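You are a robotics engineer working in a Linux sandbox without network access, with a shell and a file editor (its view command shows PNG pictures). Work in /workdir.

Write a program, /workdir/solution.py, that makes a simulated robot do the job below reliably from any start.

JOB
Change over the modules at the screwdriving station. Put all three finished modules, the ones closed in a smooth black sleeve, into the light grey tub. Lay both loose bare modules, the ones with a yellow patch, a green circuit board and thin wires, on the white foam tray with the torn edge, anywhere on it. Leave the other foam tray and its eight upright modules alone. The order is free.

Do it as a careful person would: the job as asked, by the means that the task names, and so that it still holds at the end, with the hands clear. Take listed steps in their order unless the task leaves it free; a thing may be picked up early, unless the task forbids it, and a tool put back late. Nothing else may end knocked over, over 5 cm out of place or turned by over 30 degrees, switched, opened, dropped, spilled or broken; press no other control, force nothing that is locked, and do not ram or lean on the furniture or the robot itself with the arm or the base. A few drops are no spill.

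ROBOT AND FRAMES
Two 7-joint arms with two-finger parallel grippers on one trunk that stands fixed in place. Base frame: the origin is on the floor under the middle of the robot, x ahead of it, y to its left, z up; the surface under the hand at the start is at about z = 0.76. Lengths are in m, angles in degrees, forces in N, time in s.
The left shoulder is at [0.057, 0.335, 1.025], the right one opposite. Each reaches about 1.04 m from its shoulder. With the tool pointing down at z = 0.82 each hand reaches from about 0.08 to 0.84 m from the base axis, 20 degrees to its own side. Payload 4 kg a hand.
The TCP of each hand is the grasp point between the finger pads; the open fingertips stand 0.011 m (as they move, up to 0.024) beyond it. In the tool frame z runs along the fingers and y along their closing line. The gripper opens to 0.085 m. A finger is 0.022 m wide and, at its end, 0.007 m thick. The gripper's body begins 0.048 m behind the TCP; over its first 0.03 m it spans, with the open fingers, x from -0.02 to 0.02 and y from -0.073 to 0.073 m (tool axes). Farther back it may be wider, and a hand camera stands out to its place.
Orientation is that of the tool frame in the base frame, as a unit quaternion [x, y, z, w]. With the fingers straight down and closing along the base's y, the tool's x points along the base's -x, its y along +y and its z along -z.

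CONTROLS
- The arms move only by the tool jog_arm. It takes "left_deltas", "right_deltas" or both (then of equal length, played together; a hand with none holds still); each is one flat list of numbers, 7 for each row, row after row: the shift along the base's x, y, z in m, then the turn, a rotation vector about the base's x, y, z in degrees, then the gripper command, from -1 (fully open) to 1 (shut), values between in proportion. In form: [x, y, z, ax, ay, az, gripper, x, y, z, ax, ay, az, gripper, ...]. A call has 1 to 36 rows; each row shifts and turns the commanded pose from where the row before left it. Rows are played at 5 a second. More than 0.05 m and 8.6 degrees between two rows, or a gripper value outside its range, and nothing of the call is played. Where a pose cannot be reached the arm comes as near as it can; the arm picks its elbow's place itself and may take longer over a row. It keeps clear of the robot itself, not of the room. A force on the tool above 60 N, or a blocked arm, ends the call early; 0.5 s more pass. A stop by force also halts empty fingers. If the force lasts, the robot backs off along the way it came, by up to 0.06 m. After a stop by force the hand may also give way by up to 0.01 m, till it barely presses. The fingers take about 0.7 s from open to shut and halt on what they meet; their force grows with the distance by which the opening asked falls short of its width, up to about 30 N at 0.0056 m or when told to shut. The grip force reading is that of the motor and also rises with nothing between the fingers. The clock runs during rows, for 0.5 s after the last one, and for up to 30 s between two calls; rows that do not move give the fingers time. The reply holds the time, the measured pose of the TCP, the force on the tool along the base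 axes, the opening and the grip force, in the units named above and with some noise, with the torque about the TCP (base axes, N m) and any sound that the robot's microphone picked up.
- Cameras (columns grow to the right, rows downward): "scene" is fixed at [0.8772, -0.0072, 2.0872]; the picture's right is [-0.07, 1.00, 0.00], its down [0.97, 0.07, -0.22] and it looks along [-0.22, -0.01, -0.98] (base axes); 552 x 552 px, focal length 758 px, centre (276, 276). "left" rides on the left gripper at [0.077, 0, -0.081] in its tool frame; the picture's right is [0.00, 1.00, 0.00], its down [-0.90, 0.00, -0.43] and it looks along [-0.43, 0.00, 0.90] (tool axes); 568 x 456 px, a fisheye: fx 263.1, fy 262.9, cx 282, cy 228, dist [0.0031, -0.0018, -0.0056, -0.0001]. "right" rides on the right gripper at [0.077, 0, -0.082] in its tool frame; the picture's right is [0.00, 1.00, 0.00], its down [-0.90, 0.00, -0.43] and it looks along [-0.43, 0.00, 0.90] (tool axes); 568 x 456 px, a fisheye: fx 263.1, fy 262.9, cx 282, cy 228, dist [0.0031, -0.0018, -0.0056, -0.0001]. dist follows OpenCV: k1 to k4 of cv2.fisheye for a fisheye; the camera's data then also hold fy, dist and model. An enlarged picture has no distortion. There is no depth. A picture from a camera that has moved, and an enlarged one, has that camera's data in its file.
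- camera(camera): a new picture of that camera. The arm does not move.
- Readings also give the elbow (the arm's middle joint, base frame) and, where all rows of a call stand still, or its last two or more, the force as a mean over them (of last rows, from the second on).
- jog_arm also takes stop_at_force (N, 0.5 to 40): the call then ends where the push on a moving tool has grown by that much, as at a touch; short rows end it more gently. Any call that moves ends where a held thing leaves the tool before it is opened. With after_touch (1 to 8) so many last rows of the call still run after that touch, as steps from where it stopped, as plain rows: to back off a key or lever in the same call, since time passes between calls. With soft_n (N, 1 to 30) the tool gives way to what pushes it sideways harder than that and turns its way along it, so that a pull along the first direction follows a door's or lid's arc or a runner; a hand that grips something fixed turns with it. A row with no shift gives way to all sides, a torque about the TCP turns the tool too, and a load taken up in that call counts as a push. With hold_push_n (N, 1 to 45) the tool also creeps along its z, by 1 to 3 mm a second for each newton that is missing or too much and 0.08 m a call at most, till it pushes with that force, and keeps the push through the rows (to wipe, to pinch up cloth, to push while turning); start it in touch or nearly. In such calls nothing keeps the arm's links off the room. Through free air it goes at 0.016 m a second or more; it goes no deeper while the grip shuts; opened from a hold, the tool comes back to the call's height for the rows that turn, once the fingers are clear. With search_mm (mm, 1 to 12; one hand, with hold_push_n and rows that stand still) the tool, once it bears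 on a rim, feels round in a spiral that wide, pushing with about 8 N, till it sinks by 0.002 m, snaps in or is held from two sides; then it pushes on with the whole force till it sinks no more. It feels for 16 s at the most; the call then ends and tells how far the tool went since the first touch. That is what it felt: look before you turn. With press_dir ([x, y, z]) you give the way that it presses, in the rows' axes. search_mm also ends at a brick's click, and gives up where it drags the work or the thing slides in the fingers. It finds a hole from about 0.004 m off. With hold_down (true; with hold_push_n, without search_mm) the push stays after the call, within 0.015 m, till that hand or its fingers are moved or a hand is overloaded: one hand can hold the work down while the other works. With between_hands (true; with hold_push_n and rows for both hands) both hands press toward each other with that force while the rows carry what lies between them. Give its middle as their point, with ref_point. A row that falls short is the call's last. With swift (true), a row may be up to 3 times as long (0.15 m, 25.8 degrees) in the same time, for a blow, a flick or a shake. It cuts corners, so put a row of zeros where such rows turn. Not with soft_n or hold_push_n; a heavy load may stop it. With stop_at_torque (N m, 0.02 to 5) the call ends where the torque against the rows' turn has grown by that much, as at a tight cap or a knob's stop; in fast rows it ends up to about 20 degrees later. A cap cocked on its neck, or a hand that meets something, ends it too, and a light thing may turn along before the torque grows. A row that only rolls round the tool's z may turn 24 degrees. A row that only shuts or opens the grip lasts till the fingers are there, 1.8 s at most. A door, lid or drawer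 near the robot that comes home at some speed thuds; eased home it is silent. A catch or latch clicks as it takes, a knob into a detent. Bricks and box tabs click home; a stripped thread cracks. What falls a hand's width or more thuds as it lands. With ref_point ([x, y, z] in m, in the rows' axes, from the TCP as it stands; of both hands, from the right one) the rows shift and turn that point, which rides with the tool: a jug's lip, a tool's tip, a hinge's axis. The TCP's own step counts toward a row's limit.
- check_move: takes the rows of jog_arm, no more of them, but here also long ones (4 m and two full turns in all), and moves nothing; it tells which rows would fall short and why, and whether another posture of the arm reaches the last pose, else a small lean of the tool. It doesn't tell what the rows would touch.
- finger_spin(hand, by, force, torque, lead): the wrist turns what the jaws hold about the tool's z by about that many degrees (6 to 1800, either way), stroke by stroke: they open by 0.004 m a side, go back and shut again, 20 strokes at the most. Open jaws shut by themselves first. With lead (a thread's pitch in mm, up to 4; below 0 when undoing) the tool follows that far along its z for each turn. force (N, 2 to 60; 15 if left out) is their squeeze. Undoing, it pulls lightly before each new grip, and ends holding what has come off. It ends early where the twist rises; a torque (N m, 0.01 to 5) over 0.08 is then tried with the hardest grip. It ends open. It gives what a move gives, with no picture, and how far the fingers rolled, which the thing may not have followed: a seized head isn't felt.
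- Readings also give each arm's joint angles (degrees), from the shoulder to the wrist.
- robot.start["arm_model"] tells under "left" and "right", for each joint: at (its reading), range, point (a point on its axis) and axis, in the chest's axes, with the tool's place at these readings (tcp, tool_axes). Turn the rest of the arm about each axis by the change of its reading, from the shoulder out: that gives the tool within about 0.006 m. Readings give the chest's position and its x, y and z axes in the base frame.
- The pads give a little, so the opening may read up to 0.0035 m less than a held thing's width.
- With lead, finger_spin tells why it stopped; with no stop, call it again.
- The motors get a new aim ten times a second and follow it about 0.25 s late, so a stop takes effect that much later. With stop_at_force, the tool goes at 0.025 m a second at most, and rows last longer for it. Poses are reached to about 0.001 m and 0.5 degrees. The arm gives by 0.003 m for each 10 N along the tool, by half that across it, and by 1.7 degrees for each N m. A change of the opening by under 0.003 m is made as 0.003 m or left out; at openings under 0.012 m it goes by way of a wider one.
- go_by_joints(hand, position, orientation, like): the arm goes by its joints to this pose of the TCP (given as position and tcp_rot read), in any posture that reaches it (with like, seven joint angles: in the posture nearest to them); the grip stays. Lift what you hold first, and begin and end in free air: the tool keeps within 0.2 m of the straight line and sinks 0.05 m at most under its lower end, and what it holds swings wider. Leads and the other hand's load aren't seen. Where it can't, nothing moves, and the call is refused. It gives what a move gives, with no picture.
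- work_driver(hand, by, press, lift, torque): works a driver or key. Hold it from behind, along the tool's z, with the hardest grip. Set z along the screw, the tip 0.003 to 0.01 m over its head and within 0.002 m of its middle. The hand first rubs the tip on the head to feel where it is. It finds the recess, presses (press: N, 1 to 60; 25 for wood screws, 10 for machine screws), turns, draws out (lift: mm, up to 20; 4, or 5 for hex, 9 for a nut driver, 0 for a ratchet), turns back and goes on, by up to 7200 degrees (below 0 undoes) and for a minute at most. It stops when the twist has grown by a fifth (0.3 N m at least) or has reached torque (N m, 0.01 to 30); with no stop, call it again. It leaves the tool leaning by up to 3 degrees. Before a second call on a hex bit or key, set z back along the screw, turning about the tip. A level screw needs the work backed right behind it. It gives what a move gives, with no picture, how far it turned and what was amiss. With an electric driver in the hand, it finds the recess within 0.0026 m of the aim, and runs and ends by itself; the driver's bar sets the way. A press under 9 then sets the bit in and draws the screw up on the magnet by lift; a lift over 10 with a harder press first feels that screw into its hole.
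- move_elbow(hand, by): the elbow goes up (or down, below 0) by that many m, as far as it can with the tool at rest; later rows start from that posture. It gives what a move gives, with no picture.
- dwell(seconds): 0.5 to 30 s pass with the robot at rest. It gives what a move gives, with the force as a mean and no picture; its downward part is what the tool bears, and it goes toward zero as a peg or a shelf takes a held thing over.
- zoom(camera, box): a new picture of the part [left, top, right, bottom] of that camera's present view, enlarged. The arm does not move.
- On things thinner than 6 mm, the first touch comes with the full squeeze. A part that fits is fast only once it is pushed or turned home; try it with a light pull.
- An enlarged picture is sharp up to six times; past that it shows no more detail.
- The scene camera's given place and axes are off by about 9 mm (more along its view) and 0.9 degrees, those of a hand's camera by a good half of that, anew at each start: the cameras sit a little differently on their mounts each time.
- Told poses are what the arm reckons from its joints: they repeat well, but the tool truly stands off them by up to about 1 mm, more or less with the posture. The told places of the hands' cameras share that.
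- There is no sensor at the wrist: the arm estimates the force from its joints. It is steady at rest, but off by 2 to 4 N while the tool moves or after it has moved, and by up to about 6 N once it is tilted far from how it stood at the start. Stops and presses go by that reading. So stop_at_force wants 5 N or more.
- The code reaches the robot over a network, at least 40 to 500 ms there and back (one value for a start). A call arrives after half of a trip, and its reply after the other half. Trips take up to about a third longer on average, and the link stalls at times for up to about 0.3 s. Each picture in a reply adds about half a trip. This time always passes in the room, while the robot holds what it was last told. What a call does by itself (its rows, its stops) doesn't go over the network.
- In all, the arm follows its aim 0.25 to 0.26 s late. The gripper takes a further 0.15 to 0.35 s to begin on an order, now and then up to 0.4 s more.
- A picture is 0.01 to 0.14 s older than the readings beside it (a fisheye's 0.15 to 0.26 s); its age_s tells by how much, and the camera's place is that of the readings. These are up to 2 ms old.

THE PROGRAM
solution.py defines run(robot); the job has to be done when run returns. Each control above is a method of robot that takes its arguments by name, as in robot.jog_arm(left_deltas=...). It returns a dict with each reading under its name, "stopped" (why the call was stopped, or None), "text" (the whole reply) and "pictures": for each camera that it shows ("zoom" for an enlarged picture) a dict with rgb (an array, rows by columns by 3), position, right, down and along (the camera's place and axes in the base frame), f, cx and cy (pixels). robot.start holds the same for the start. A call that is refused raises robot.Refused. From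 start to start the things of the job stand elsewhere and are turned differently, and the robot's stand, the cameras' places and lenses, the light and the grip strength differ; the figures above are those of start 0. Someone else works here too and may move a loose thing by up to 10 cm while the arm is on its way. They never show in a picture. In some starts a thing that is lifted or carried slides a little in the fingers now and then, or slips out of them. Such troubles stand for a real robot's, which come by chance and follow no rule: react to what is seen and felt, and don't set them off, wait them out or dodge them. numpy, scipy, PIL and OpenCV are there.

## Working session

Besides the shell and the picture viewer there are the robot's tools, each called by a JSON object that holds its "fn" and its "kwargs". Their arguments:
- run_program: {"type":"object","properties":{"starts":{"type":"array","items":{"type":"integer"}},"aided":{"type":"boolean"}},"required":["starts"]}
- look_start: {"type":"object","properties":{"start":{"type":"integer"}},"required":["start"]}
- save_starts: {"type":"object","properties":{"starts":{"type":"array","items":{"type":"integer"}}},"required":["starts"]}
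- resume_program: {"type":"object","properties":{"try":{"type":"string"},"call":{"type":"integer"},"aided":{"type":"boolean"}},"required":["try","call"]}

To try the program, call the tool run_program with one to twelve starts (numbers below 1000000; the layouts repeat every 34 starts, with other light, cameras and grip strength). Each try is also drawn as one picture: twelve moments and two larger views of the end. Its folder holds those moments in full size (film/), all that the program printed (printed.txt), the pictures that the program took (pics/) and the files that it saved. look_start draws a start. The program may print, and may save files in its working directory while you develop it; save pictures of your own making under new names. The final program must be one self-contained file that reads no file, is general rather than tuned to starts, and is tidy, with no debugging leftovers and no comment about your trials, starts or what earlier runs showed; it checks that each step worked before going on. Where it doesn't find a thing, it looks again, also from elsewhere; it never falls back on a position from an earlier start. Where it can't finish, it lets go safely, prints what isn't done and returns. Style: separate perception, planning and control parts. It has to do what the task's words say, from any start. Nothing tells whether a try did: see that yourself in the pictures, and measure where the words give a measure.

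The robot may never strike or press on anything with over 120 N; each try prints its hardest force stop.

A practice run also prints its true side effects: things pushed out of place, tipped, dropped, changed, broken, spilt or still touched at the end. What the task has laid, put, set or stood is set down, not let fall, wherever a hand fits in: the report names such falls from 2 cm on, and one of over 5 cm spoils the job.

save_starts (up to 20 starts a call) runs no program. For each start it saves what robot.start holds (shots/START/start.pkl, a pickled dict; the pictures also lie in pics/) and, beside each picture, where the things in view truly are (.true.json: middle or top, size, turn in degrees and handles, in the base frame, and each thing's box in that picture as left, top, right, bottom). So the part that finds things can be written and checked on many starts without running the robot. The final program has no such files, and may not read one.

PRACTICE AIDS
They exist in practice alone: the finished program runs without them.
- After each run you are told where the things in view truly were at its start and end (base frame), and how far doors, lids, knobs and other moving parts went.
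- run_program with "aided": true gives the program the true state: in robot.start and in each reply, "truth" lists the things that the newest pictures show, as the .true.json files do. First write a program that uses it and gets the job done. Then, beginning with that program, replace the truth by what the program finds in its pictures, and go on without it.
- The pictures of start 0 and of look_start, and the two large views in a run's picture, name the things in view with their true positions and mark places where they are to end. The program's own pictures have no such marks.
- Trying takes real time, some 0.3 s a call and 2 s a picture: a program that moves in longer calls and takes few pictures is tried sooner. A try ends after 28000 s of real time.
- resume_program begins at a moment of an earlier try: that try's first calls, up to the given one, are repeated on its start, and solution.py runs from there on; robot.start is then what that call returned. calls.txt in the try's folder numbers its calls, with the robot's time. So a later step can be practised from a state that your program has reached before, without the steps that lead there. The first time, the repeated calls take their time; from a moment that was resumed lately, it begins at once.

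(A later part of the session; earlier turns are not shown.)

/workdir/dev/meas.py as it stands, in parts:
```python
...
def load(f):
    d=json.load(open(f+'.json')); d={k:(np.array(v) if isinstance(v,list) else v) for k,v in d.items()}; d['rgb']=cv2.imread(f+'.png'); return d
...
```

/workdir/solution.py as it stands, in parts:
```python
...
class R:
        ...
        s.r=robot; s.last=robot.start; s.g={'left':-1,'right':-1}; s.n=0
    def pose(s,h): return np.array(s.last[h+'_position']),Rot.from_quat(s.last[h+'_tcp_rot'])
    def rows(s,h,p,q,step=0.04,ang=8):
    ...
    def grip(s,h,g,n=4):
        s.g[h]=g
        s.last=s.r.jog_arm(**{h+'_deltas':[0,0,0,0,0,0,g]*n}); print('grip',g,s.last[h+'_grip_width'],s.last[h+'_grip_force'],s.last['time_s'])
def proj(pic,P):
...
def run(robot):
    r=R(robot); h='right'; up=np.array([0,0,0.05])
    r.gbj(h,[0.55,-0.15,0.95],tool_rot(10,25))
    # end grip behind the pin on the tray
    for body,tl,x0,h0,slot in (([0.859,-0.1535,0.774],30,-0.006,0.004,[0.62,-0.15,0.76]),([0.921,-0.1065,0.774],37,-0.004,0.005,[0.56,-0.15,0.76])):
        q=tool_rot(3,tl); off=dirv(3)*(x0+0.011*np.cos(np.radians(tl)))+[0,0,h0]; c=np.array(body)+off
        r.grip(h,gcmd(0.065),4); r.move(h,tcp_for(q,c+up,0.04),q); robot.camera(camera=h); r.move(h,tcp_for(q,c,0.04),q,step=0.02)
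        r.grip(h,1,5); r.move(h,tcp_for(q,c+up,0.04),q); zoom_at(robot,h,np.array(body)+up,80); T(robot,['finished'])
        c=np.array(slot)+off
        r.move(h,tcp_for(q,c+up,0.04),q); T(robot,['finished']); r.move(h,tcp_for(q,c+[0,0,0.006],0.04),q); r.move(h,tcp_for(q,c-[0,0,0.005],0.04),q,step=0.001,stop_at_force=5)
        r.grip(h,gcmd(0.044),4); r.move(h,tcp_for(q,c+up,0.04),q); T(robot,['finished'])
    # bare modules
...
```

View /workdir/pics/a.png

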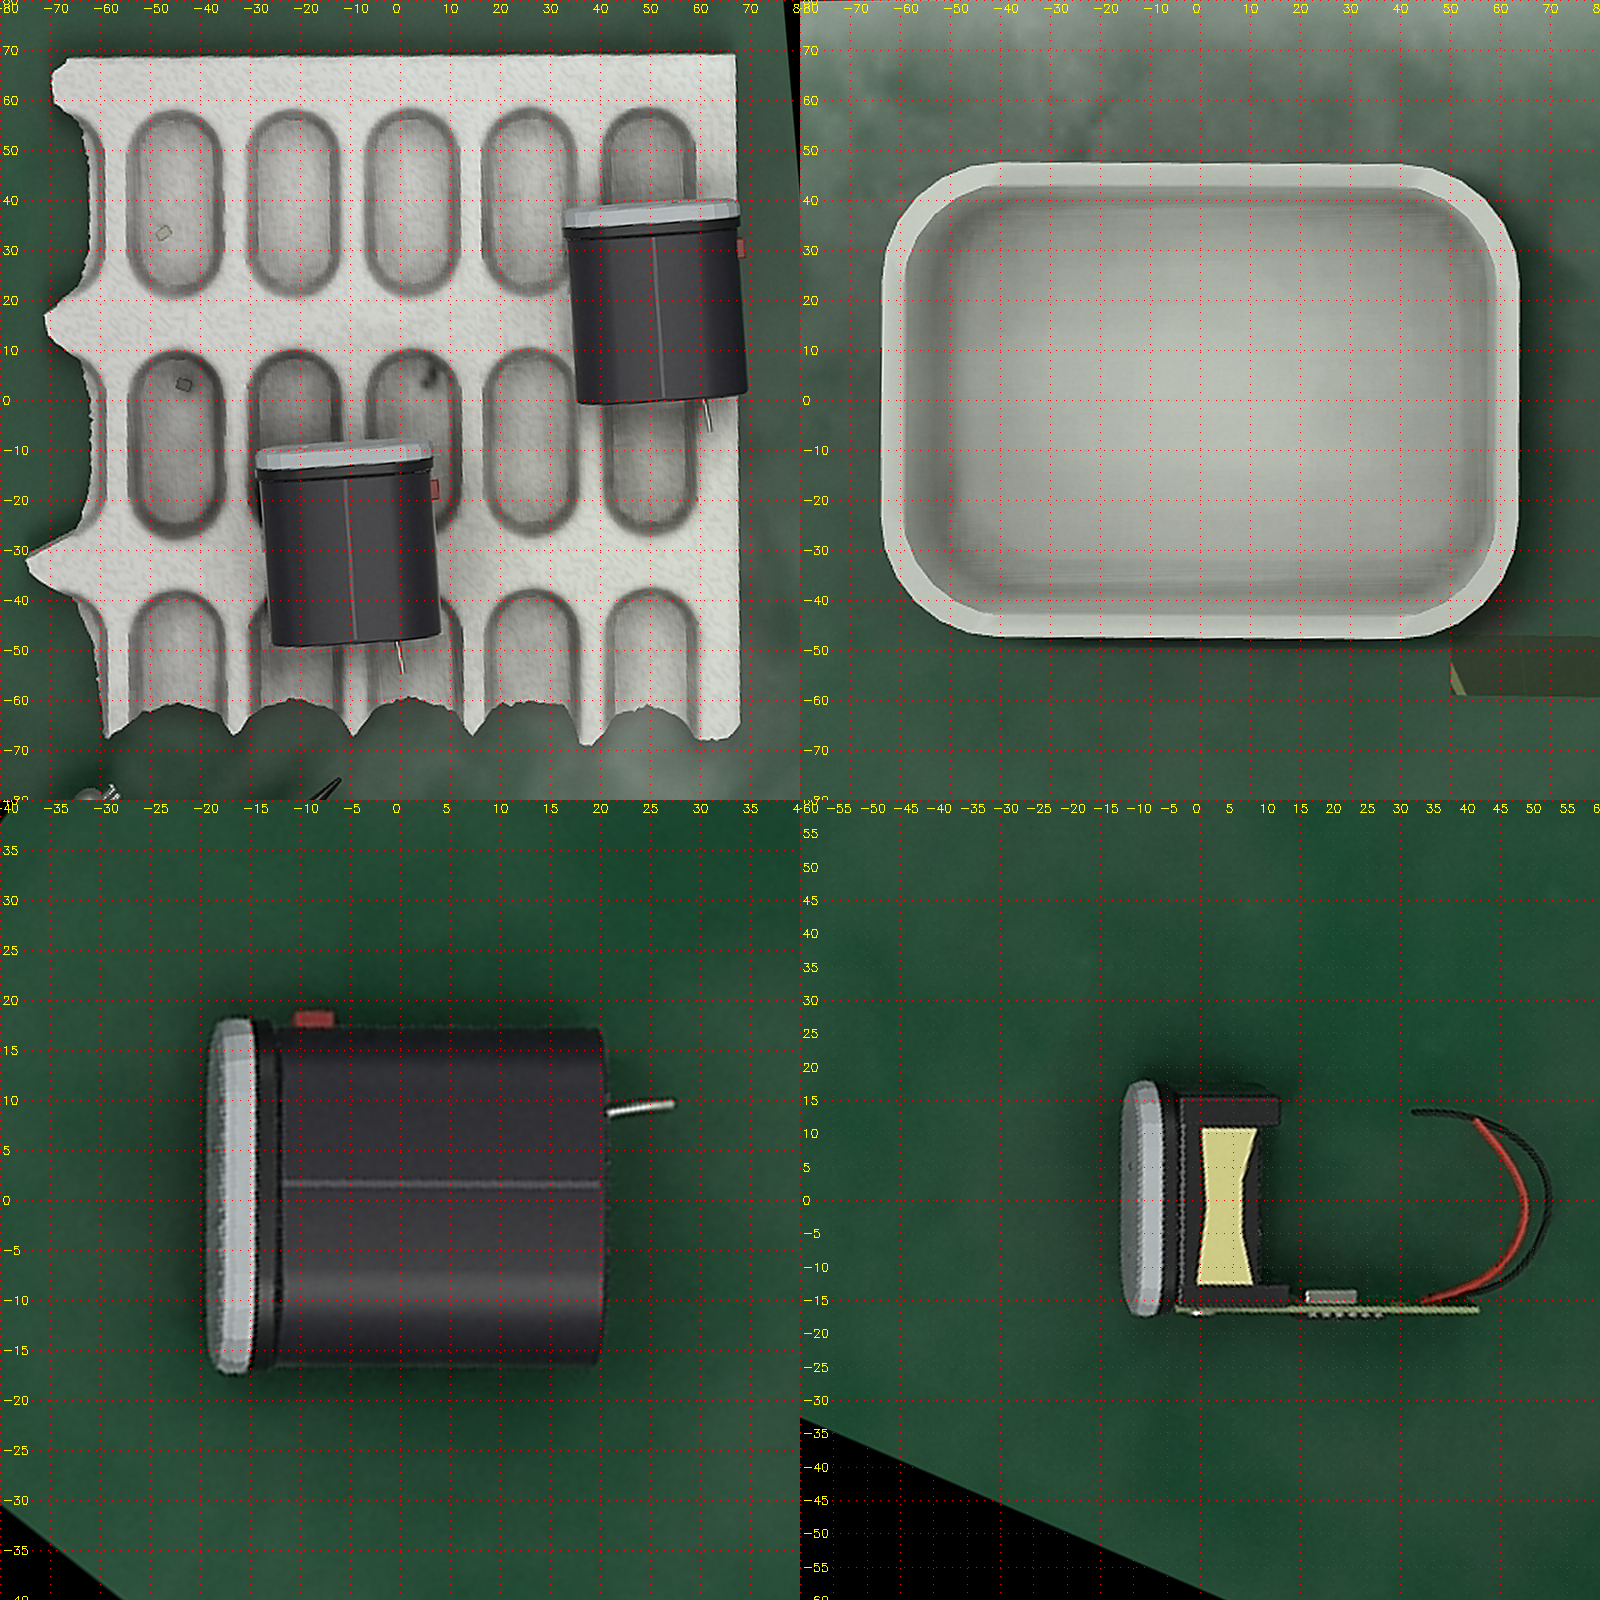

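```bash
cd /workdir; cat > dev/p1_head.py <<'EOF'
"""Module change-over at the screwdriving station.

The three sleeved modules go into the light grey tub, the two bare modules onto the torn foam tray.
Tub and tray lie beyond straight-down reach, so the hand leans outward with its camera on top and
keeps one lean from pick to set-down. Lengths are in m, angles in degrees, places in the base frame.
"""
from dataclasses import dataclass, field, replace
from itertools import product

import cv2
import numpy as np
from scipy.spatial.transform import Rotation

HANDS = ("left", "right")
WANTED = {"sleeved": 3, "bare": 2}
BENCH_Z = 0.76

# A module's own x runs from its grey cap to its pin or wires; its origin is where it is gripped.
MODULE_WIDTH, MODULE_HEIGHT = 0.0354, 0.0176
SLEEVED_LENGTH, PIN_END, PIN_SIDE = 0.039, 0.027, 0.0085
BARE_SPAN = (-0.0105, 0.055)
# The tub's own x runs along its length. Outlines are half length, half width and corner radius.
TUB_OUTSIDE, TUB_INSIDE = (0.0637, 0.0473, 0.023), (0.058, 0.0418, 0.016)
TUB_FLOOR, TUB_HEIGHT = 0.004, 0.035
# The tray's own x and y point to its two straight edges.
TRAY_OUTLINE, TRAY_HEIGHT = (0.068, 0.068, 0.002), 0.014

MAX_OPENING = 0.085


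def wrap(angle, period=360.0):
    return (angle + period / 2) % period - period / 2


def turn(points, angle):
    """Points (..., 2) turned about the vertical."""
    c, s = np.cos(np.radians(angle)), np.sin(np.radians(angle))
    return np.asarray(points, float) @ np.array([[c, s], [-s, c]])


def outline_distance(points, outline):
    """Signed distance of points (..., 2) from a rounded rectangle about the origin."""
    half_x, half_y, radius = outline
    dx, dy = np.abs(points[..., 0]) - half_x + radius, np.abs(points[..., 1]) - half_y + radius
    return np.hypot(np.maximum(dx, 0), np.maximum(dy, 0)) + np.minimum(np.maximum(dx, dy), 0) - radius


def fingertip(opening):
    """How far the fingertips stand beyond the TCP; they swing on a parallel linkage."""
    return np.sqrt(0.0572 ** 2 - (opening / 2 - 0.0052) ** 2) - 0.0332


def gripper_boxes(opening):
    """The hand as boxes in the tool frame, each given by its x, y and z range."""
    tip, face = fingertip(opening), opening / 2
    boxes = [((-0.038, 0.038), (-0.043, 0.043), (-0.36, -0.085)),
             ((-0.02, 0.02), (-0.04, 0.04), (-0.085, -0.048)),
             ((-0.055, -0.03), (-0.018, 0.018), (-0.12, -0.078))]
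    finger = [(0.011, 0.0, 0.0075, 0.0, 0.0375), (0.007, 0.0075, 0.012, 0.007, 0.043),
              (0.0195, 0.002, 0.013, 0.04, 0.06), (0.0135, 0.0, 0.026, 0.043, 0.062),
              (0.02, -0.005, 0.036, 0.062, 0.11)]
    for side, (half, inner, outer, near, far) in product((-1, 1), finger):
        boxes.append(((-half, half), (side * (face + inner), side * (face + outer)), (tip - far, tip - near)))
    return boxes


@dataclass(eq=False)
class Thing:
    """A thing lying level: the place and turn of its own frame and the height of its underside."""
    kind: str
    xy: np.ndarray
    yaw: float
    z: float = BENCH_Z

    def to_base(self, points):
        return self.xy + turn(points, self.yaw)

    def to_own(self, points):
        return turn(np.asarray(points) - self.xy, -self.yaw)


@dataclass(eq=False)
class HandPose:
    """A TCP pose with a level closing line: the fingers lean by `lean` towards `heading`."""
    xyz: np.ndarray
    heading: float
    lean: float

    @property
    def rotation(self):
        return Rotation.from_euler("ZYX", [self.heading, -self.lean, 180], degrees=True)

    def shifted(self, ahead=0.0, up=0.0):
        return replace(self, xyz=self.xyz + [*turn((ahead, 0), self.heading), up])


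@dataclass
class World:
    """What is known of the station. `clutter` tells the distance from all other things on the bench."""
    tub: Thing = None
    tray: Thing = None
    modules: list = field(default_factory=list)
    clutter: object = None

    def of_kind(self, kind):
        return [module for module in self.modules if module.kind == kind]

    def without(self, module):
        return replace(self, modules=[other for other in self.modules if other is not module])

    def in_tub(self, xy):
        return self.tub is not None and outline_distance(self.tub.to_own(xy), TUB_INSIDE) < -0.005

    def on_tray(self, xy, margin=0.0):
        return self.tray is not None and outline_distance(self.tray.to_own(xy), TRAY_OUTLINE) < -margin

    def support(self, xy):
        """Height of the surface on which a module at xy lies."""
        if self.in_tub(xy):
            return BENCH_Z + TUB_FLOOR
        return BENCH_Z + TRAY_HEIGHT if self.on_tray(xy) else BENCH_Z

    def is_home(self, module):
        if module.kind == "sleeved":
            return self.in_tub(module.xy)
        return self.on_tray(module.xy, 0.012) and self.on_tray(module.to_base((0.022, 0)), 0.02)
EOF
cat > dev/p3_plan.py <<'EOF'


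# ----------------------------------------------------------------------------------------------
# Planning
# ----------------------------------------------------------------------------------------------

LEANS = range(0, 47, 3)
RELEASE_PLAY = 0.004
CARRY_Z = BENCH_Z + TUB_HEIGHT + 0.011
# Places in the tub's frame (x, y, turn) at which three modules and the fingers all find room.
TUB_LAYOUT = ((0.027, 0.0, 90), (-0.0245, -0.0222, 0), (-0.0245, 0.0155, 0))
TRAY_LANES = (0.024, -0.029)


@dataclass(eq=False)
class Hold:
    """How a module sits in a hand; offset and turn are those of its frame from the TCP and the heading."""
    hand: str
    kind: str
    lean: float
    width: float
    offset: np.ndarray
    yaw: float

    def hand_pose(self, module):
        heading = wrap(module.yaw - self.yaw)
        xy = module.xy - turn(self.offset[:2], heading)
        return HandPose(np.array([*xy, module.z - self.offset[2]]), heading, self.lean)

    def module_at(self, pose):
        xy = pose.xyz[:2] + turn(self.offset[:2], pose.heading)
        return Thing(self.kind, xy, wrap(pose.heading + self.yaw), pose.xyz[2] + self.offset[2])

    def as_seen(self, module, pose):
        """This hold, corrected by where the module is seen while the hand is at `pose`."""
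        xy = turn(module.xy - pose.xyz[:2], -pose.heading)
        return replace(self, offset=np.array([*xy, self.offset[2]]), yaw=wrap(module.yaw - pose.heading))


@dataclass(eq=False)
class Move:
    """One pick and set-down. `goal` names a way of listing spots, see `spots_for`."""
    module: Thing
    hold: Hold
    pick: HandPose
    opening: float
    goal: str
    spot: Thing
    cost: float


def possible_holds(hand, kind, lean):
    """Holds across the sides and, for a sleeved module, across the ends with the pad's corner beside the pin."""
    sin, cos = np.sin(np.radians(lean)), np.cos(np.radians(lean))

    def hold(width, yaw, corner_ahead, corner_height):
        tip = fingertip(width)
        offset = np.array([tip * sin - 0.011 * cos - corner_ahead, 0.0, -tip * cos - 0.011 * sin - corner_height])
        return Hold(hand, kind, lean, width, offset, yaw)

    holds = [hold(MODULE_WIDTH, yaw, -0.011 + 0.008 * min(lean / 36, 1), 0.002) for yaw in (0, 180)]
    if kind == "sleeved" and lean >= 30:
        holds += [hold(SLEEVED_LENGTH, yaw, -0.0035, 0.0055) for yaw in (90, -90)]
    return holds


def box_edges(boxes, spacing):
    """Points along the edges of boxes."""
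    points = []
    for box, axis in product(boxes, range(3)):
        low, high = box[axis]
        line = np.linspace(low, high, int(abs(high - low) / spacing) + 2)
        points += product(*[line if k == axis else box[k] for k in range(3)])
    return np.unique(np.array(points), axis=0)


def hand_points(lean, opening):
    """Points on the hand, from the TCP, for heading 0: dense low down, sparse higher up."""
    rotation, boxes = HandPose(np.zeros(3), 0, lean).rotation, gripper_boxes(opening)
    dense, sparse = rotation.apply(box_edges(boxes, 0.004)), rotation.apply(box_edges(boxes, 0.03))
    level = dense[:, 2].min() + 0.04
    return np.vstack([dense[dense[:, 2] < level], sparse[sparse[:, 2] >= level]])


def module_points(kind):
    """Points on a module's outline at half its height."""
    low, high = BARE_SPAN if kind == "bare" else (-SLEEVED_LENGTH / 2, SLEEVED_LENGTH / 2)
    half = MODULE_HEIGHT / 2
    points = box_edges([((low, high), (-MODULE_WIDTH / 2, MODULE_WIDTH / 2), (half, half))], 0.006)
    return points if kind == "bare" else np.vstack([points, [(PIN_END, PIN_SIDE, half), (PIN_END, -PIN_SIDE, half)]])


def placed(points, frames):
    """Points (n, 3) put into each of the level frames (x, y, z, turn): an array (frames, n, 3)."""
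    x, y, z, angle = np.array(frames, float).T[:, :, None]
    c, s = np.cos(np.radians(angle)), np.sin(np.radians(angle))
    px, py, pz = points.T
    return np.stack([x + c * px - s * py, y + s * px + c * py, z + pz], axis=-1)


def distance_from(thing, points):
    """Distance of points (..., 3) from a thing, taken as solid down to the bench; below 0 inside."""
    own, height = thing.to_own(points[..., :2]), points[..., 2] - thing.z
    if thing.kind == "tub":
        wall = np.maximum(outline_distance(own, TUB_OUTSIDE), -outline_distance(own, TUB_INSIDE))
        return np.maximum(wall, height - TUB_HEIGHT)
    if thing.kind == "tray":
        return np.maximum(outline_distance(own, TRAY_OUTLINE) - 0.003, height - TRAY_HEIGHT)
    if thing.kind == "bare":
        outline = ((BARE_SPAN[1] - BARE_SPAN[0]) / 2, MODULE_WIDTH / 2, 0.002)
        return np.maximum(outline_distance(own - (np.mean(BARE_SPAN), 0), outline), height - MODULE_HEIGHT)
    radius = MODULE_HEIGHT / 2
    across = np.maximum(np.abs(own[..., 1]) - MODULE_WIDTH / 2 + radius, 0)
    body = np.maximum(np.abs(own[..., 0]) - SLEEVED_LENGTH / 2, np.hypot(across, np.maximum(height - radius, 0)) - radius)
    pins = np.hypot(np.abs(own[..., 1]) - PIN_SIDE, np.maximum(height - radius, 0)) - 0.001
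    return np.minimum(body, np.maximum(pins, np.abs(own[..., 0] - PIN_END / 2) - PIN_END / 2))


def crowding(world, points, support, wanted_gap):
    """Cost of the nearness of each set of points (sets, n, 3) to other things; infinite where they clash."""
    cost = np.zeros(len(points))
    low, high = points[..., :2].min(axis=(0, 1)) - 0.1, points[..., :2].max(axis=(0, 1)) + 0.1
    things = world.modules + [world.tub] + ([world.tray] if support < BENCH_Z + TRAY_HEIGHT / 2 else [])
    for thing in things:
        if np.all((low < thing.xy) & (thing.xy < high)):
            gap = distance_from(thing, points).min(axis=1)
            cost += np.where(gap < -0.001, np.inf, 4 * np.maximum(1 - gap / wanted_gap, 0) ** 2)
    if world.clutter is not None:
        cost += 4 * np.clip(1 - world.clutter.distance(points).min(axis=1) / 0.015, 0, 3)
    return cost


def spots_for(goal, world):
    """Where a module may be laid: a list of (xy, turn modulo 180, height, cost, about its middle)."""
    tub, tray, floor = world.tub, world.tray, BENCH_Z + TUB_FLOOR
    if goal == "layout":
        free = free_tub_places(world)[:1]
        return [(tub.to_base((x + dx, y + dy)), tub.yaw + yaw + dyaw, floor, 60 * np.hypot(dx, dy) + abs(dyaw) / 20)
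                for x, y, yaw in free for dyaw in (0, -3, 3)
                for dx, dy in product(np.arange(-3, 3.1, 0.75) / 1000, np.arange(-3, 3.1, 1) / 1000)]
    if goal in ("tub floor", "tub pile"):
        z = floor if goal == "tub floor" else floor + MODULE_HEIGHT
        return [(tub.to_base((x, y)), tub.yaw + yaw, z, 0.0 if goal == "tub floor" else 30 * np.hypot(x, y))
                for x, y, yaw in product(np.arange(-33, 34, 3) / 1000, np.arange(-21, 22, 3.5) / 1000, range(0, 180, 15))]
    if goal == "tray":
        return [(tray.to_base((x, lane + dy)), tray.yaw + yaw, BENCH_Z + TRAY_HEIGHT,
                 10 * abs(x) + 150 * abs(dy) + abs(yaw) / 15)
                for lane, dy, x, yaw in product(TRAY_LANES, (0, -0.005, 0.005), (0, -0.012, 0.012, -0.024, 0.024),
                                                (0, -15, 15, -30, 30))]
    middle = (tub.xy + tray.xy) / 2 - (0.21, 0)
    return [(middle + (x, y), yaw, BENCH_Z, 8 * np.hypot(x, y))
            for x, y, yaw in product(np.arange(-8, 5, 4) / 100, np.arange(-16, 17, 4) / 100, range(0, 180, 30))]


def match_layout(world):
    """The free places of the tub layout, and the modules in the tub that lie on none of its places."""
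    tub = world.tub
    flip = 1 if np.sin(np.radians(tub.yaw)) > 0 else -1
    outcomes = []
    for mirror in (1, -1):
        free, strays = [], [module for module in world.modules if world.in_tub(module.xy)]
        for x, y, yaw in TUB_LAYOUT:
            place = (flip * mirror * x, flip * y, yaw)
            slack = (0.008, 0.022) if yaw else (0.008, 0.006)
            here = [module for module in strays if module.kind == "sleeved"
                    and np.all(np.abs(tub.to_own(module.xy) - place[:2]) < slack)
                    and abs(wrap(module.yaw - tub.yaw - yaw, 180)) < 12]
            if here:
                strays.remove(here[0])
            else:
                free.append(place)
        outcomes.append((free, strays))
    return min(outcomes, key=lambda outcome: len(outcome[0]))


def free_tub_places(world):
    return match_layout(world)[0]


class Planner:
    """Chooses hand, hold and spot so that both ends of a move are in reach and clear of other things."""

    def __init__(self, start):
        self.shoulder = {}
        for hand in HANDS:
            model = start["arm_model"][hand]
            joints = np.array(model["point"]) @ np.array(start["chest axes"]) + start["chest position"]
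            self.shoulder[hand] = joints[1]
        self.stretch = np.linalg.norm(joints[3] - joints[1]) + np.linalg.norm(joints[5] - joints[3])
        self.wrist_to_tcp = np.linalg.norm(np.array(model["tcp"]) - model["point"][5])

    def strain(self, hand, frames, lean):
        """Cost of reaching TCP frames (x, y, z, heading), also raised to carrying height; infinite out of reach."""
        frames = np.array(frames, float)
        behind = self.wrist_to_tcp * np.array([[-np.sin(np.radians(lean)), 0, np.cos(np.radians(lean))]])
        wrist = placed(behind, frames)[:, 0] - self.shoulder[hand]
        near = np.linalg.norm(wrist, axis=1)
        spare = self.stretch - np.maximum(near, np.linalg.norm(wrist + (0, 0, 0.06), axis=1))
        outward = np.degrees(np.arctan2(wrist[:, 1], wrist[:, 0]))
        twist = np.abs(wrap(frames[:, 3] - outward))
        cost = 2 * np.maximum(1 - spare / 0.04, 0) ** 2 + (twist / 90) ** 2
        return np.where((spare < 0.007) | (near < 0.33) | (twist > 115), np.inf, cost)

    def best_spot(self, hold, goal, world):
        """The cheapest spot for a held module and its cost, or (None, inf)."""
        middle = np.mean(BARE_SPAN) if hold.kind == "bare" else 0.0
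        spots, costs = [], []
        for (xy, yaw, z, cost), flip in product(spots_for(goal, world), (0, 180)):
            spots.append(Thing(hold.kind, xy - turn((middle, 0), yaw + flip), wrap(yaw + flip), z))
            costs.append(cost)
        if not spots:
            return None, np.inf
        frames = np.array([(*pose.xyz, pose.heading) for pose in map(hold.hand_pose, spots)])
        costs = np.array(costs) + self.strain(hold.hand, frames, hold.lean)
        usable = np.flatnonzero(np.isfinite(costs))
        if len(usable):
            body = placed(module_points(hold.kind), [(*spots[k].xy, spots[k].z, spots[k].yaw) for k in usable])
            gap = {"tray": 0.008, "bench": 0.03}.get(goal, 0.003)
            costs[usable] += crowding(world, body, spots[0].z, gap)
            usable = np.flatnonzero(np.isfinite(costs))
        if not len(usable):
            return None, np.inf
        fingers = placed(hand_points(hold.lean, hold.width + 0.001), frames[usable])
        costs[usable] += crowding(world, fingers, spots[0].z, min(gap, 0.01))
        best = int(np.argmin(costs))
        return (spots[best], costs[best]) if np.isfinite(costs[best]) else (None, np.inf)

    def best_pick(self, module, hold, others):
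        """The cheapest (cost, pose, opening) for taking a module; closing fingers make up for a skewed approach."""
        skews = (0, -12, 12, -24, 24) if hold.width == MODULE_WIDTH else (0,)
        poses = [hold.hand_pose(replace(module, yaw=module.yaw + skew)) for skew in skews]
        frames = np.array([(*pose.xyz, pose.heading) for pose in poses])
        strain = self.strain(hold.hand, frames, hold.lean) + np.abs(skews) / 6
        options = [(np.inf, None, None)]
        for play, penalty in ((0.024, 0.0), (0.012, 0.7), (0.004, 2.0)) if np.isfinite(strain).any() else ():
            fingers = placed(hand_points(hold.lean, hold.width + play), frames)
            costs = strain + penalty + crowding(others, fingers, module.z, 0.005)
            options += [(cost, pose, hold.width + play) for cost, pose, skew in zip(costs, poses, skews)
                        if abs(skew) <= 1000 * play]
        return min(options, key=lambda option: option[0])

    def plan(self, modules, goal, world, hands=HANDS):
        """The cheapest move of one of the modules to the goal, or None."""
        picks = []
        for module, hand, lean in product(modules, hands, LEANS):
            for hold in possible_holds(hand, module.kind, lean):
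                cost, pose, opening = self.best_pick(module, hold, world.without(module))
                cost += abs(lean - 24) / 40 + (0 if hold.width == MODULE_WIDTH else 1)
                if np.isfinite(cost):
                    picks.append(Move(module, hold, pose, opening, goal, None, cost))
        best = None
        for move in sorted(picks, key=lambda move: move.cost):
            if best is not None and move.cost >= best.cost:
                break
            spot, cost = self.best_spot(move.hold, goal, world.without(move.module))
            if spot is not None and (best is None or move.cost + cost < best.cost):
                best = replace(move, spot=spot, cost=move.cost + cost)
        return best

    def plan_via_bench(self, modules, goal, world):
        """A move to the bench from where a second one, with another hold, reaches the goal; or None."""
        for module in modules:
            move = self.plan([module], "bench", world)
            if move is not None:
                after = replace(world, modules=world.without(module).modules + [move.spot])
                if self.plan([move.spot], goal, after) is not None:
                    return move
        return None

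    def candidates(self, world):
        """Moves (or None) in their order of preference; the sleeved modules come first, as they clear the tray."""
        sleeved, bare = ([module for module in world.of_kind(kind) if not world.is_home(module)] for kind in WANTED)
        strays = match_layout(world)[1]
        yield self.plan([module for module in strays if module.kind == "bare"], "bench", world)
        if sleeved:
            strays = [module for module in strays if module.kind == "sleeved"]
            if strays and len(sleeved) == 1:
                yield self.plan(sleeved, "tub floor", world)
            for modules in (strays, sleeved):
                yield self.plan(modules, "layout", world)
                yield self.plan_via_bench(modules, "layout", world)
            for goal in ("tub floor", "tub pile"):
                yield self.plan(sleeved, goal, world)
                yield self.plan_via_bench(sleeved, goal, world)
        yield self.plan(bare, "tray", world)
        yield self.plan_via_bench(bare, "tray", world)

    def next_move(self, world):
        return next((move for move in self.candidates(world) if move is not None), None)
EOF
cat > dev/p4_control.py <<'EOF'


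# ----------------------------------------------------------------------------------------------
# Control
# ----------------------------------------------------------------------------------------------

PARKED = {"left": HandPose(np.array([0.36, 0.42, 1.0]), -10, 10),
          "right": HandPose(np.array([0.36, -0.42, 1.0]), 10, 10)}
TRAVEL_Z = BENCH_Z + 0.15
ROWS_PER_CALL = 36
TOUCH_FORCE = 5.0


class Arms:
    """Moves the hands along straight lines and works the grippers."""

    def __init__(self, robot):
        self.robot, self.readings = robot, robot.start
        self.grip = dict.fromkeys(HANDS, -1.0)

    def frame(self, hand):
        return np.array(self.readings[hand + "_position"]), Rotation.from_quat(self.readings[hand + "_tcp_rot"])

    def pose(self, hand):
        xyz, rotation = self.frame(hand)
        _, closing, along = rotation.as_matrix().T
        heading = np.degrees(np.arctan2(closing[0], -closing[1]))
        return HandPose(xyz, heading, np.degrees(np.arctan2(turn(along[:2], -heading)[0], -along[2])))

    def opening(self, hand):
        return self.readings[hand + "_grip_width"]

    def rows(self, hand, poses, step, start=None):
        """Rows through the poses, easing in and out of each leg."""
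        (xyz, rotation), here, rows = self.frame(hand), start or self.pose(hand), []
        for there in poses:
            angle = np.hypot(there.heading - here.heading, there.lean - here.lean)
            count = int(1.5 * max(np.linalg.norm(there.xyz - here.xyz) / step, angle / 8)) + 1
            for k in range(1, count + 1):
                t = (k / count) ** 2 * (3 - 2 * k / count)
                pose = HandPose(here.xyz + t * (there.xyz - here.xyz), here.heading + t * (there.heading - here.heading),
                                here.lean + t * (there.lean - here.lean))
                rows.append([*(pose.xyz - xyz), *(pose.rotation * rotation.inv()).as_rotvec(degrees=True), self.grip[hand]])
                xyz, rotation = pose.xyz, pose.rotation
            here = there
        return rows

    def play(self, hand, rows, **options):
        """Plays rows; False if the robot stopped them early."""
        for first in range(0, len(rows), ROWS_PER_CALL):
            deltas = [float(value) for row in rows[first:first + ROWS_PER_CALL] for value in row]
            self.readings = self.robot.jog_arm(**{hand + "_deltas": deltas}, **options)
            if self.readings["stopped"]:
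                return False
        return True

    def is_at(self, hand, pose, tolerance):
        xyz, rotation = self.frame(hand)
        angle = np.degrees((pose.rotation * rotation.inv()).magnitude())
        return np.linalg.norm(xyz - pose.xyz) < tolerance and angle < 600 * tolerance

    def move(self, hand, *poses, step=0.045):
        """Goes through the poses and comes to rest; True if the last one was reached."""
        rest = [[0] * 6 + [self.grip[hand]]]
        return self.play(hand, self.rows(hand, poses, step) + rest) and self.is_at(hand, poses[-1], 0.005)

    def travel(self, hand, pose):
        """Takes an empty hand to a pose, above everything on the bench."""
        here = self.pose(hand)
        level = max(TRAVEL_Z, pose.xyz[2])
        over = replace(pose, xyz=np.array([*pose.xyz[:2], level]))
        way = [here.shifted(ahead=-0.03, up=TRAVEL_Z - here.xyz[2])] if here.xyz[2] < TRAVEL_Z - 0.01 else []
        over = over.shifted(ahead=-0.03) if level > pose.xyz[2] else over
        if self.move(hand, *way, over, pose):
            return True
        return self.regroup(hand, over) and self.move(hand, pose)

    def regroup(self, hand, pose):
        """Lets the arm find another posture, high over the bench, where its joints hindered a straight move."""
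        self.move(hand, self.pose(hand).shifted(ahead=-0.05, up=0.08))
        high = pose.shifted(ahead=-0.05, up=max(1.0 - pose.xyz[2], 0))
        try:
            self.readings = self.robot.go_by_joints(hand=hand, position=high.xyz.tolist(),
                                                    orientation=high.rotation.as_quat().tolist())
        except self.robot.Refused:
            return False
        return self.move(hand, pose)

    def align(self, hand, pose):
        """Takes out what error is left after a move."""
        for _ in range(2):
            if not self.is_at(hand, pose, 0.0006):
                self.move(hand, pose)

    def lower(self, hand, z, creep=0.0):
        """Sinks straight down to height z, the last `creep` slowly, until it touches; returns the height reached."""
        drop = self.frame(hand)[0][2] - z
        creep = min(creep, drop)
        steps = []
        for length, step in ((drop - creep, 0.005), (creep, 0.001)):
            count = int(np.ceil(length / step))
            steps += [length / max(count, 1)] * count
        self.play(hand, [[0, 0, -step, 0, 0, 0, self.grip[hand]] for step in steps], stop_at_force=TOUCH_FORCE)
        return self.frame(hand)[0][2]

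    def set_opening(self, hand, opening, now=True):
        """Asks for an opening; unless `now`, the fingers follow during the next move."""
        self.grip[hand] = float(np.clip(1 - 2 * opening / MAX_OPENING, -1, 1))
        if now:
            self.play(hand, [[0] * 6 + [self.grip[hand]]] * 2)

    def unfold(self):
        """Parks both hands, turned the way that unwinds their wrists until the cameras are outward."""
        for hand in HANDS:
            model, here, parked = self.robot.start["arm_model"][hand], self.pose(hand), PARKED[hand]
            unwinding = -model["at"][6] * np.sign(model["axis"][6][2])
            start = replace(here, heading=parked.heading - unwinding - wrap(parked.heading - here.heading - unwinding))
            self.play(hand, self.rows(hand, [parked], 0.045, start))
            if not self.is_at(hand, parked, 0.01):
                self.regroup(hand, parked)

    def park(self, hand):
        if not self.is_at(hand, PARKED[hand], 0.02):
            self.travel(hand, PARKED[hand])
EOF
cat > dev/p5_job.py <<'EOF'


# ----------------------------------------------------------------------------------------------
# The job
# ----------------------------------------------------------------------------------------------

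MAX_MOVES = 18


class Job:
    """Looks, plans one move, carries it out and looks again, until every module is where it belongs."""

    def __init__(self, robot):
        self.arms, self.planner = Arms(robot), Planner(robot.start)
        self.eyes = Eyes(robot)
        self.world = World()

    def survey(self):
        for hand in HANDS:
            self.arms.park(hand)
        self.world = self.eyes.survey()

    def holding(self, hold):
        return self.arms.opening(hold.hand) > 0.012

    def approach(self, move):
        """Brings the open hand over the module and plans afresh from what its camera shows; None if it is not there."""
        hand = move.hold.hand
        for _ in range(4):
            self.arms.set_opening(hand, max(move.opening, 0.06), now=False)
            over = move.pick.shifted(ahead=-0.012, up=CARRY_Z - move.module.z)
            near = np.linalg.norm(self.arms.pose(hand).xyz - over.xyz) < 0.12
            if not (self.arms.move(hand, over) if near else self.arms.travel(hand, over)):
                return None
            self.world, _ = self.eyes.look(hand, self.world, move.module.xy)
            module = min(self.world.of_kind(move.module.kind), default=None,
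                         key=lambda other: np.linalg.norm(other.xy - move.module.xy))
            if module is None or np.linalg.norm(module.xy - move.module.xy) > 0.03:
                return None
            fresh = self.planner.plan([module], move.goal, self.world, [hand])
            if fresh is None:
                return None
            settled = (np.linalg.norm(fresh.pick.xyz - move.pick.xyz) < 0.015
                       and abs(wrap(fresh.pick.heading - move.pick.heading)) < 20)
            move = fresh
            if settled:
                return move
        return None

    def pick(self, move):
        """Takes the module and lifts it to carrying height; True if the hand holds it as planned."""
        hand, hold, arms = move.hold.hand, move.hold, self.arms
        over = move.pick.shifted(up=CARRY_Z - move.module.z)
        arms.set_opening(hand, move.opening, now=False)
        if not arms.move(hand, over):
            return False
        arms.align(hand, over)
        if arms.lower(hand, move.pick.xyz[2]) < move.pick.xyz[2] + 0.0025:
            arms.set_opening(hand, 0.0)
            LOG('grip', arms.opening(hand), hold.width)
            if abs(arms.opening(hand) - hold.width) < 0.003:
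                arms.move(hand, over, step=0.015)
                return self.holding(hold)
            arms.set_opening(hand, move.opening)
        arms.move(hand, over, step=0.015)
        return False

    def carry(self, hold, pose):
        """Takes the held module, low over the bench, to above a pose; False if it was lost on the way."""
        over = replace(pose, xyz=np.array([*pose.xyz[:2], CARRY_Z - hold.offset[2]]))
        arrived = self.arms.move(hold.hand, over, step=0.03)
        return arrived and self.holding(hold)

    def set_down(self, hold, spot, leeway):
        """Lowers the module until it touches and lets go, unless it touches more than `leeway` too early."""
        hand, arms, pose = hold.hand, self.arms, hold.hand_pose(spot)
        over = pose.shifted(up=CARRY_Z - spot.z)
        arms.align(hand, over)
        touched = arms.lower(hand, pose.xyz[2] - 0.004, creep=0.009)
        LOG('touch', touched - pose.xyz[2], arms.readings['stopped'] is not None)
        down = self.holding(hold) and touched - pose.xyz[2] < leeway
        if down:
            arms.set_opening(hand, max(arms.opening(hand), hold.width) + RELEASE_PLAY)
        here = arms.pose(hand)
        arms.move(hand, here.shifted(up=over.xyz[2] - here.xyz[2]), step=0.012)
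        return down

    def place(self, move):
        """Lays the held module at the move's goal or, failing that, on the bench."""
        hold, spot, hand = move.hold, move.spot, move.hold.hand
        self.world = self.world.without(move.module)
        for goal, leeway in ((move.goal, 0.005), (move.goal, 0.008), ("bench", 0.015), ("bench", np.inf)):
            spot = self.planner.best_spot(hold, goal, self.world)[0]
            if spot is not None and self.carry(hold, hold.hand_pose(spot).shifted(ahead=-0.06)):
                self.world, held = self.eyes.look(hand, self.world, spot.xy, hold.module_at(self.arms.pose(hand)))
                if held is not None:
                    seen = hold.as_seen(held, self.arms.pose(hand))
                    LOG('hold', np.round(seen.offset - hold.offset, 4), round(wrap(seen.yaw - hold.yaw), 1))
                    hold = seen
                spot, cost = self.planner.best_spot(hold, goal, self.world)
                LOG('spot', goal, spot, cost)
                if spot is not None and self.carry(hold, hold.hand_pose(spot)) and self.set_down(hold, spot, leeway):
                    return
            if not self.holding(hold):
                print(f"The {hold.kind} module slipped out of the {hand} hand; looking for it.")
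                return

    def shortfall(self):
        """What is not done, in words."""
        homes = {"sleeved": "in the tub", "bare": "on the tray"}
        counts = {kind: sum(map(self.world.is_home, self.world.of_kind(kind))) for kind in WANTED}
        return [f"{WANTED[kind] - counts[kind]} {kind} module(s) not seen {homes[kind]}"
                for kind in WANTED if counts[kind] < WANTED[kind]]

    def work(self):
        self.arms.unfold()
        for hand in HANDS:
            self.eyes.calibrate(hand)
        self.survey()
        for hand in HANDS:
            self.arms.set_opening(hand, 0.085, now=False)
            self.arms.travel(hand, HandPose(np.array([*(self.world.tub.xy + self.world.tray.xy) / 2 - (0.16, 0), 0.96]), 0, 30))
            self.eyes.look(hand, self.world, (self.world.tub.xy + self.world.tray.xy) / 2)
            self.arms.park(hand)
        for _ in range(MAX_MOVES):
            move = self.planner.next_move(self.world) if self.shortfall() else None
            if move is None:
                break
            LOG('move', move.module, move.hold.hand, 'lean', move.hold.lean, 'heading', round(move.pick.heading), move.goal, round(move.cost, 1), 't', self.arms.readings['time_s'])
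            move = self.approach(move)
            if move is not None and self.pick(move):
                self.place(move)
            self.survey()


def run(robot):
    job = Job(robot)
    job.work()
    missing = job.shortfall()
    print("Not done: " + "; ".join(missing) if missing else "Done: three modules in the tub, two on the tray.")
EOF
cat > dev/stub.py <<'EOF'

import pickle, time
def LOG(*a): print(*[round(float(x),4) if isinstance(x,(float,np.floating)) else x for x in a])
Thing.__repr__=lambda s:f'{s.kind}({s.xy[0]:.4f},{s.xy[1]:.4f},{s.yaw:.1f},z{s.z:.3f})'
def from_truth(t):
    out=[]
    for x in (t['things'] if isinstance(t,dict) else t):
        n=x['name']
        if n in('finished module','sleeved module'): th=Thing('sleeved',np.array(x['centre'][:2])-turn((0.0038,0),x['yaw']),x['yaw'],x['foot_top_z'][0])
        elif n=='electronics module': th=Thing('bare',np.array(x['centre'][:2])+turn((0.0105-x['size'][0]/2,0),x['yaw']),x['yaw'],x['foot_top_z'][0])
        elif n=='pass tub': th=Thing('tub',np.array(x['centre'][:2]),x['yaw'])
        elif n=='torn foam tray' and 'top' in x: th=Thing('tray',np.array(x['top'][:2])-turn((0.0015,0.001),x['yaw']+90),x['yaw']+90)
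        else: continue
        th.raw=x; out.append(th)
    return out
class Eyes:
    def __init__(s,robot): s.robot=robot; s.n=0
    def rec(s,rep,tag,**k):
        pic=list(rep['pictures'].values())[0]; d=dict(pic); d['rgb']=cv2.imencode('.png',pic['rgb'])[1]
        pickle.dump(dict(pic=d,tag=tag,truth=rep['truth'],rep={a:b for a,b in rep.items() if a not in('pictures','truth')},**k),open(f'rec_{s.n:03d}.pkl','wb')); s.n+=1
        return from_truth(rep['truth'])
    def calibrate(s,hand): s.rec(s.robot.camera(camera=hand),'calib',hand=hand)
    def survey(s):
        rep=s.robot.camera(camera='scene'); T=s.rec(rep,'scene'); p=rep['pictures']['scene']
        P=np.array([(x,y,0.77) for x in(0.43,0.95) for y in(-0.33,0.26)])-p['position']
        uv=np.stack([P@p['right'],P@p['down']],1)/(P@p['along'])[:,None]*p['f']+(p['cx'],p['cy'])
        lo,hi=np.clip(uv.min(0),0,552),np.clip(uv.max(0),0,552); mid=(lo+hi)/2
        if s.n<5 or s.n%2:
            for a,b in product((0,1),(0,1)):
                box=[(lo[0],mid[0])[a],(lo[1],mid[1])[b],(mid[0],hi[0])[a],(mid[1],hi[1])[b]]
                s.rec(s.robot.zoom(camera='scene',box=[int(v) for v in box]),'tile')
        w=World(); s.merge(w,T); LOG('survey',[(t,t.raw.get('tilt')) for t in w.modules],w.tub,w.tray); return w
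    def merge(s,w,T):
        for t in T:
            if t.kind=='tub': w.tub=t
            if t.kind=='tray': w.tray=t
        w.modules=[t for t in T if t.kind in WANTED]
    def look(s,hand,world,focus,held=None):
        T=s.rec(s.robot.camera(camera=hand),'look',hand=hand,focus=focus,held=None if held is None else (held.kind,held.xy,held.yaw,held.z))
        w=replace(world); s.merge(w,T); h=None
        if held is not None:
            h=min(w.of_kind(held.kind),key=lambda m:np.linalg.norm(m.xy-held.xy),default=None)
            if h is not None and np.linalg.norm(h.xy-held.xy)<0.03: w=w.without(h); LOG('   held z',h.z-held.z,'tilt',h.raw['tilt'])
            else: h=None
        w.modules+=[m for m in world.modules if np.linalg.norm(m.xy-focus)>0.12 and all(np.linalg.norm(m.xy-o.xy)>0.02 for o in w.modules)]
        return w,h
EOF
cat dev/p1_head.py dev/stub.py dev/p3_plan.py dev/p4_control.py dev/p5_job.py > solution.py
cat > dev/tplan.py <<'EOF'
import sys,json,pickle,time; sys.path.insert(0,'.')
from solution import *
for s in map(int,sys.argv[1:]):
    st=pickle.load(open(f'shots/{s}/start.pkl','rb')); P=Planner(st); w=World()
    Eyes(None).merge(w,from_truth(json.load(open(f'shots/{s}/pics/000_scene.true.json'))))
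    o=[]
    for i in range(9):
        t=time.time(); m=P.next_move(w)
        if m is None: break
        o.append(f"{m.module.kind[0]}:{m.hold.hand[0]} l{m.hold.lean} h{m.pick.heading:.0f} w{m.hold.width*1e3:.0f} {m.goal} c{m.cost:.1f} {time.time()-t:.1f}s")
        w=replace(w,modules=w.without(m.module).modules+[m.spot])
    print(s,sum(map(w.is_home,w.modules)),' | '.join(o))
EOF
python3 dev/tplan.py 0 1 2 3 10 11
```

```text
0 5 s:l l24 h-48 w35 layout c0.2 1.1s | s:r l36 h3 w39 layout c5.4 0.5s | s:r l36 h3 w39 layout c6.9 0.2s | b:r l33 h26 w35 tray c0.3 0.8s | b:r l33 h104 w35 tray c1.3 0.5s
1 5 s:l l24 h-48 w35 layout c0.2 0.9s | s:r l33 h-5 w39 layout c4.7 0.9s | s:r l30 h-5 w39 layout c4.4 0.3s | b:r l24 h-1 w35 tray c0.2 0.5s | b:r l24 h102 w35 tray c1.0 0.5s
2 5 s:l l24 h-26 w35 layout c0.2 0.8s | s:r l33 h-1 w39 layout c4.8 0.9s | s:r l30 h-1 w39 layout c4.5 0.3s | b:r l24 h4 w35 tray c0.2 0.6s | b:r l24 h77 w35 tray c0.6 0.4s
3 5 s:l l24 h-57 w35 layout c0.3 0.6s | s:r l36 h-1 w39 layout c4.7 0.4s | s:r l33 h-1 w39 layout c5.1 0.2s | b:r l27 h23 w35 tray c0.1 0.7s | b:r l30 h84 w35 tray c1.3 0.6s
10 5 s:l l24 h-17 w35 layout c0.2 0.5s | s:r l45 h-3 w39 layout c6.3 0.5s | s:r l33 h-3 w39 layout c6.2 0.2s | b:l l45 h-50 w35 tray c0.8 1.2s | b:r l24 h-37 w35 tray c1.3 0.7s
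11 5 s:l l27 h-92 w35 layout c1.0 1.1s | s:r l30 h-7 w39 layout c3.2 0.6s | s:r l30 h-7 w39 layout c4.5 0.2s | b:r l24 h10 w35 tray c0.0 0.7s | b:r l45 h90 w35 tray c1.9 0.5s
```

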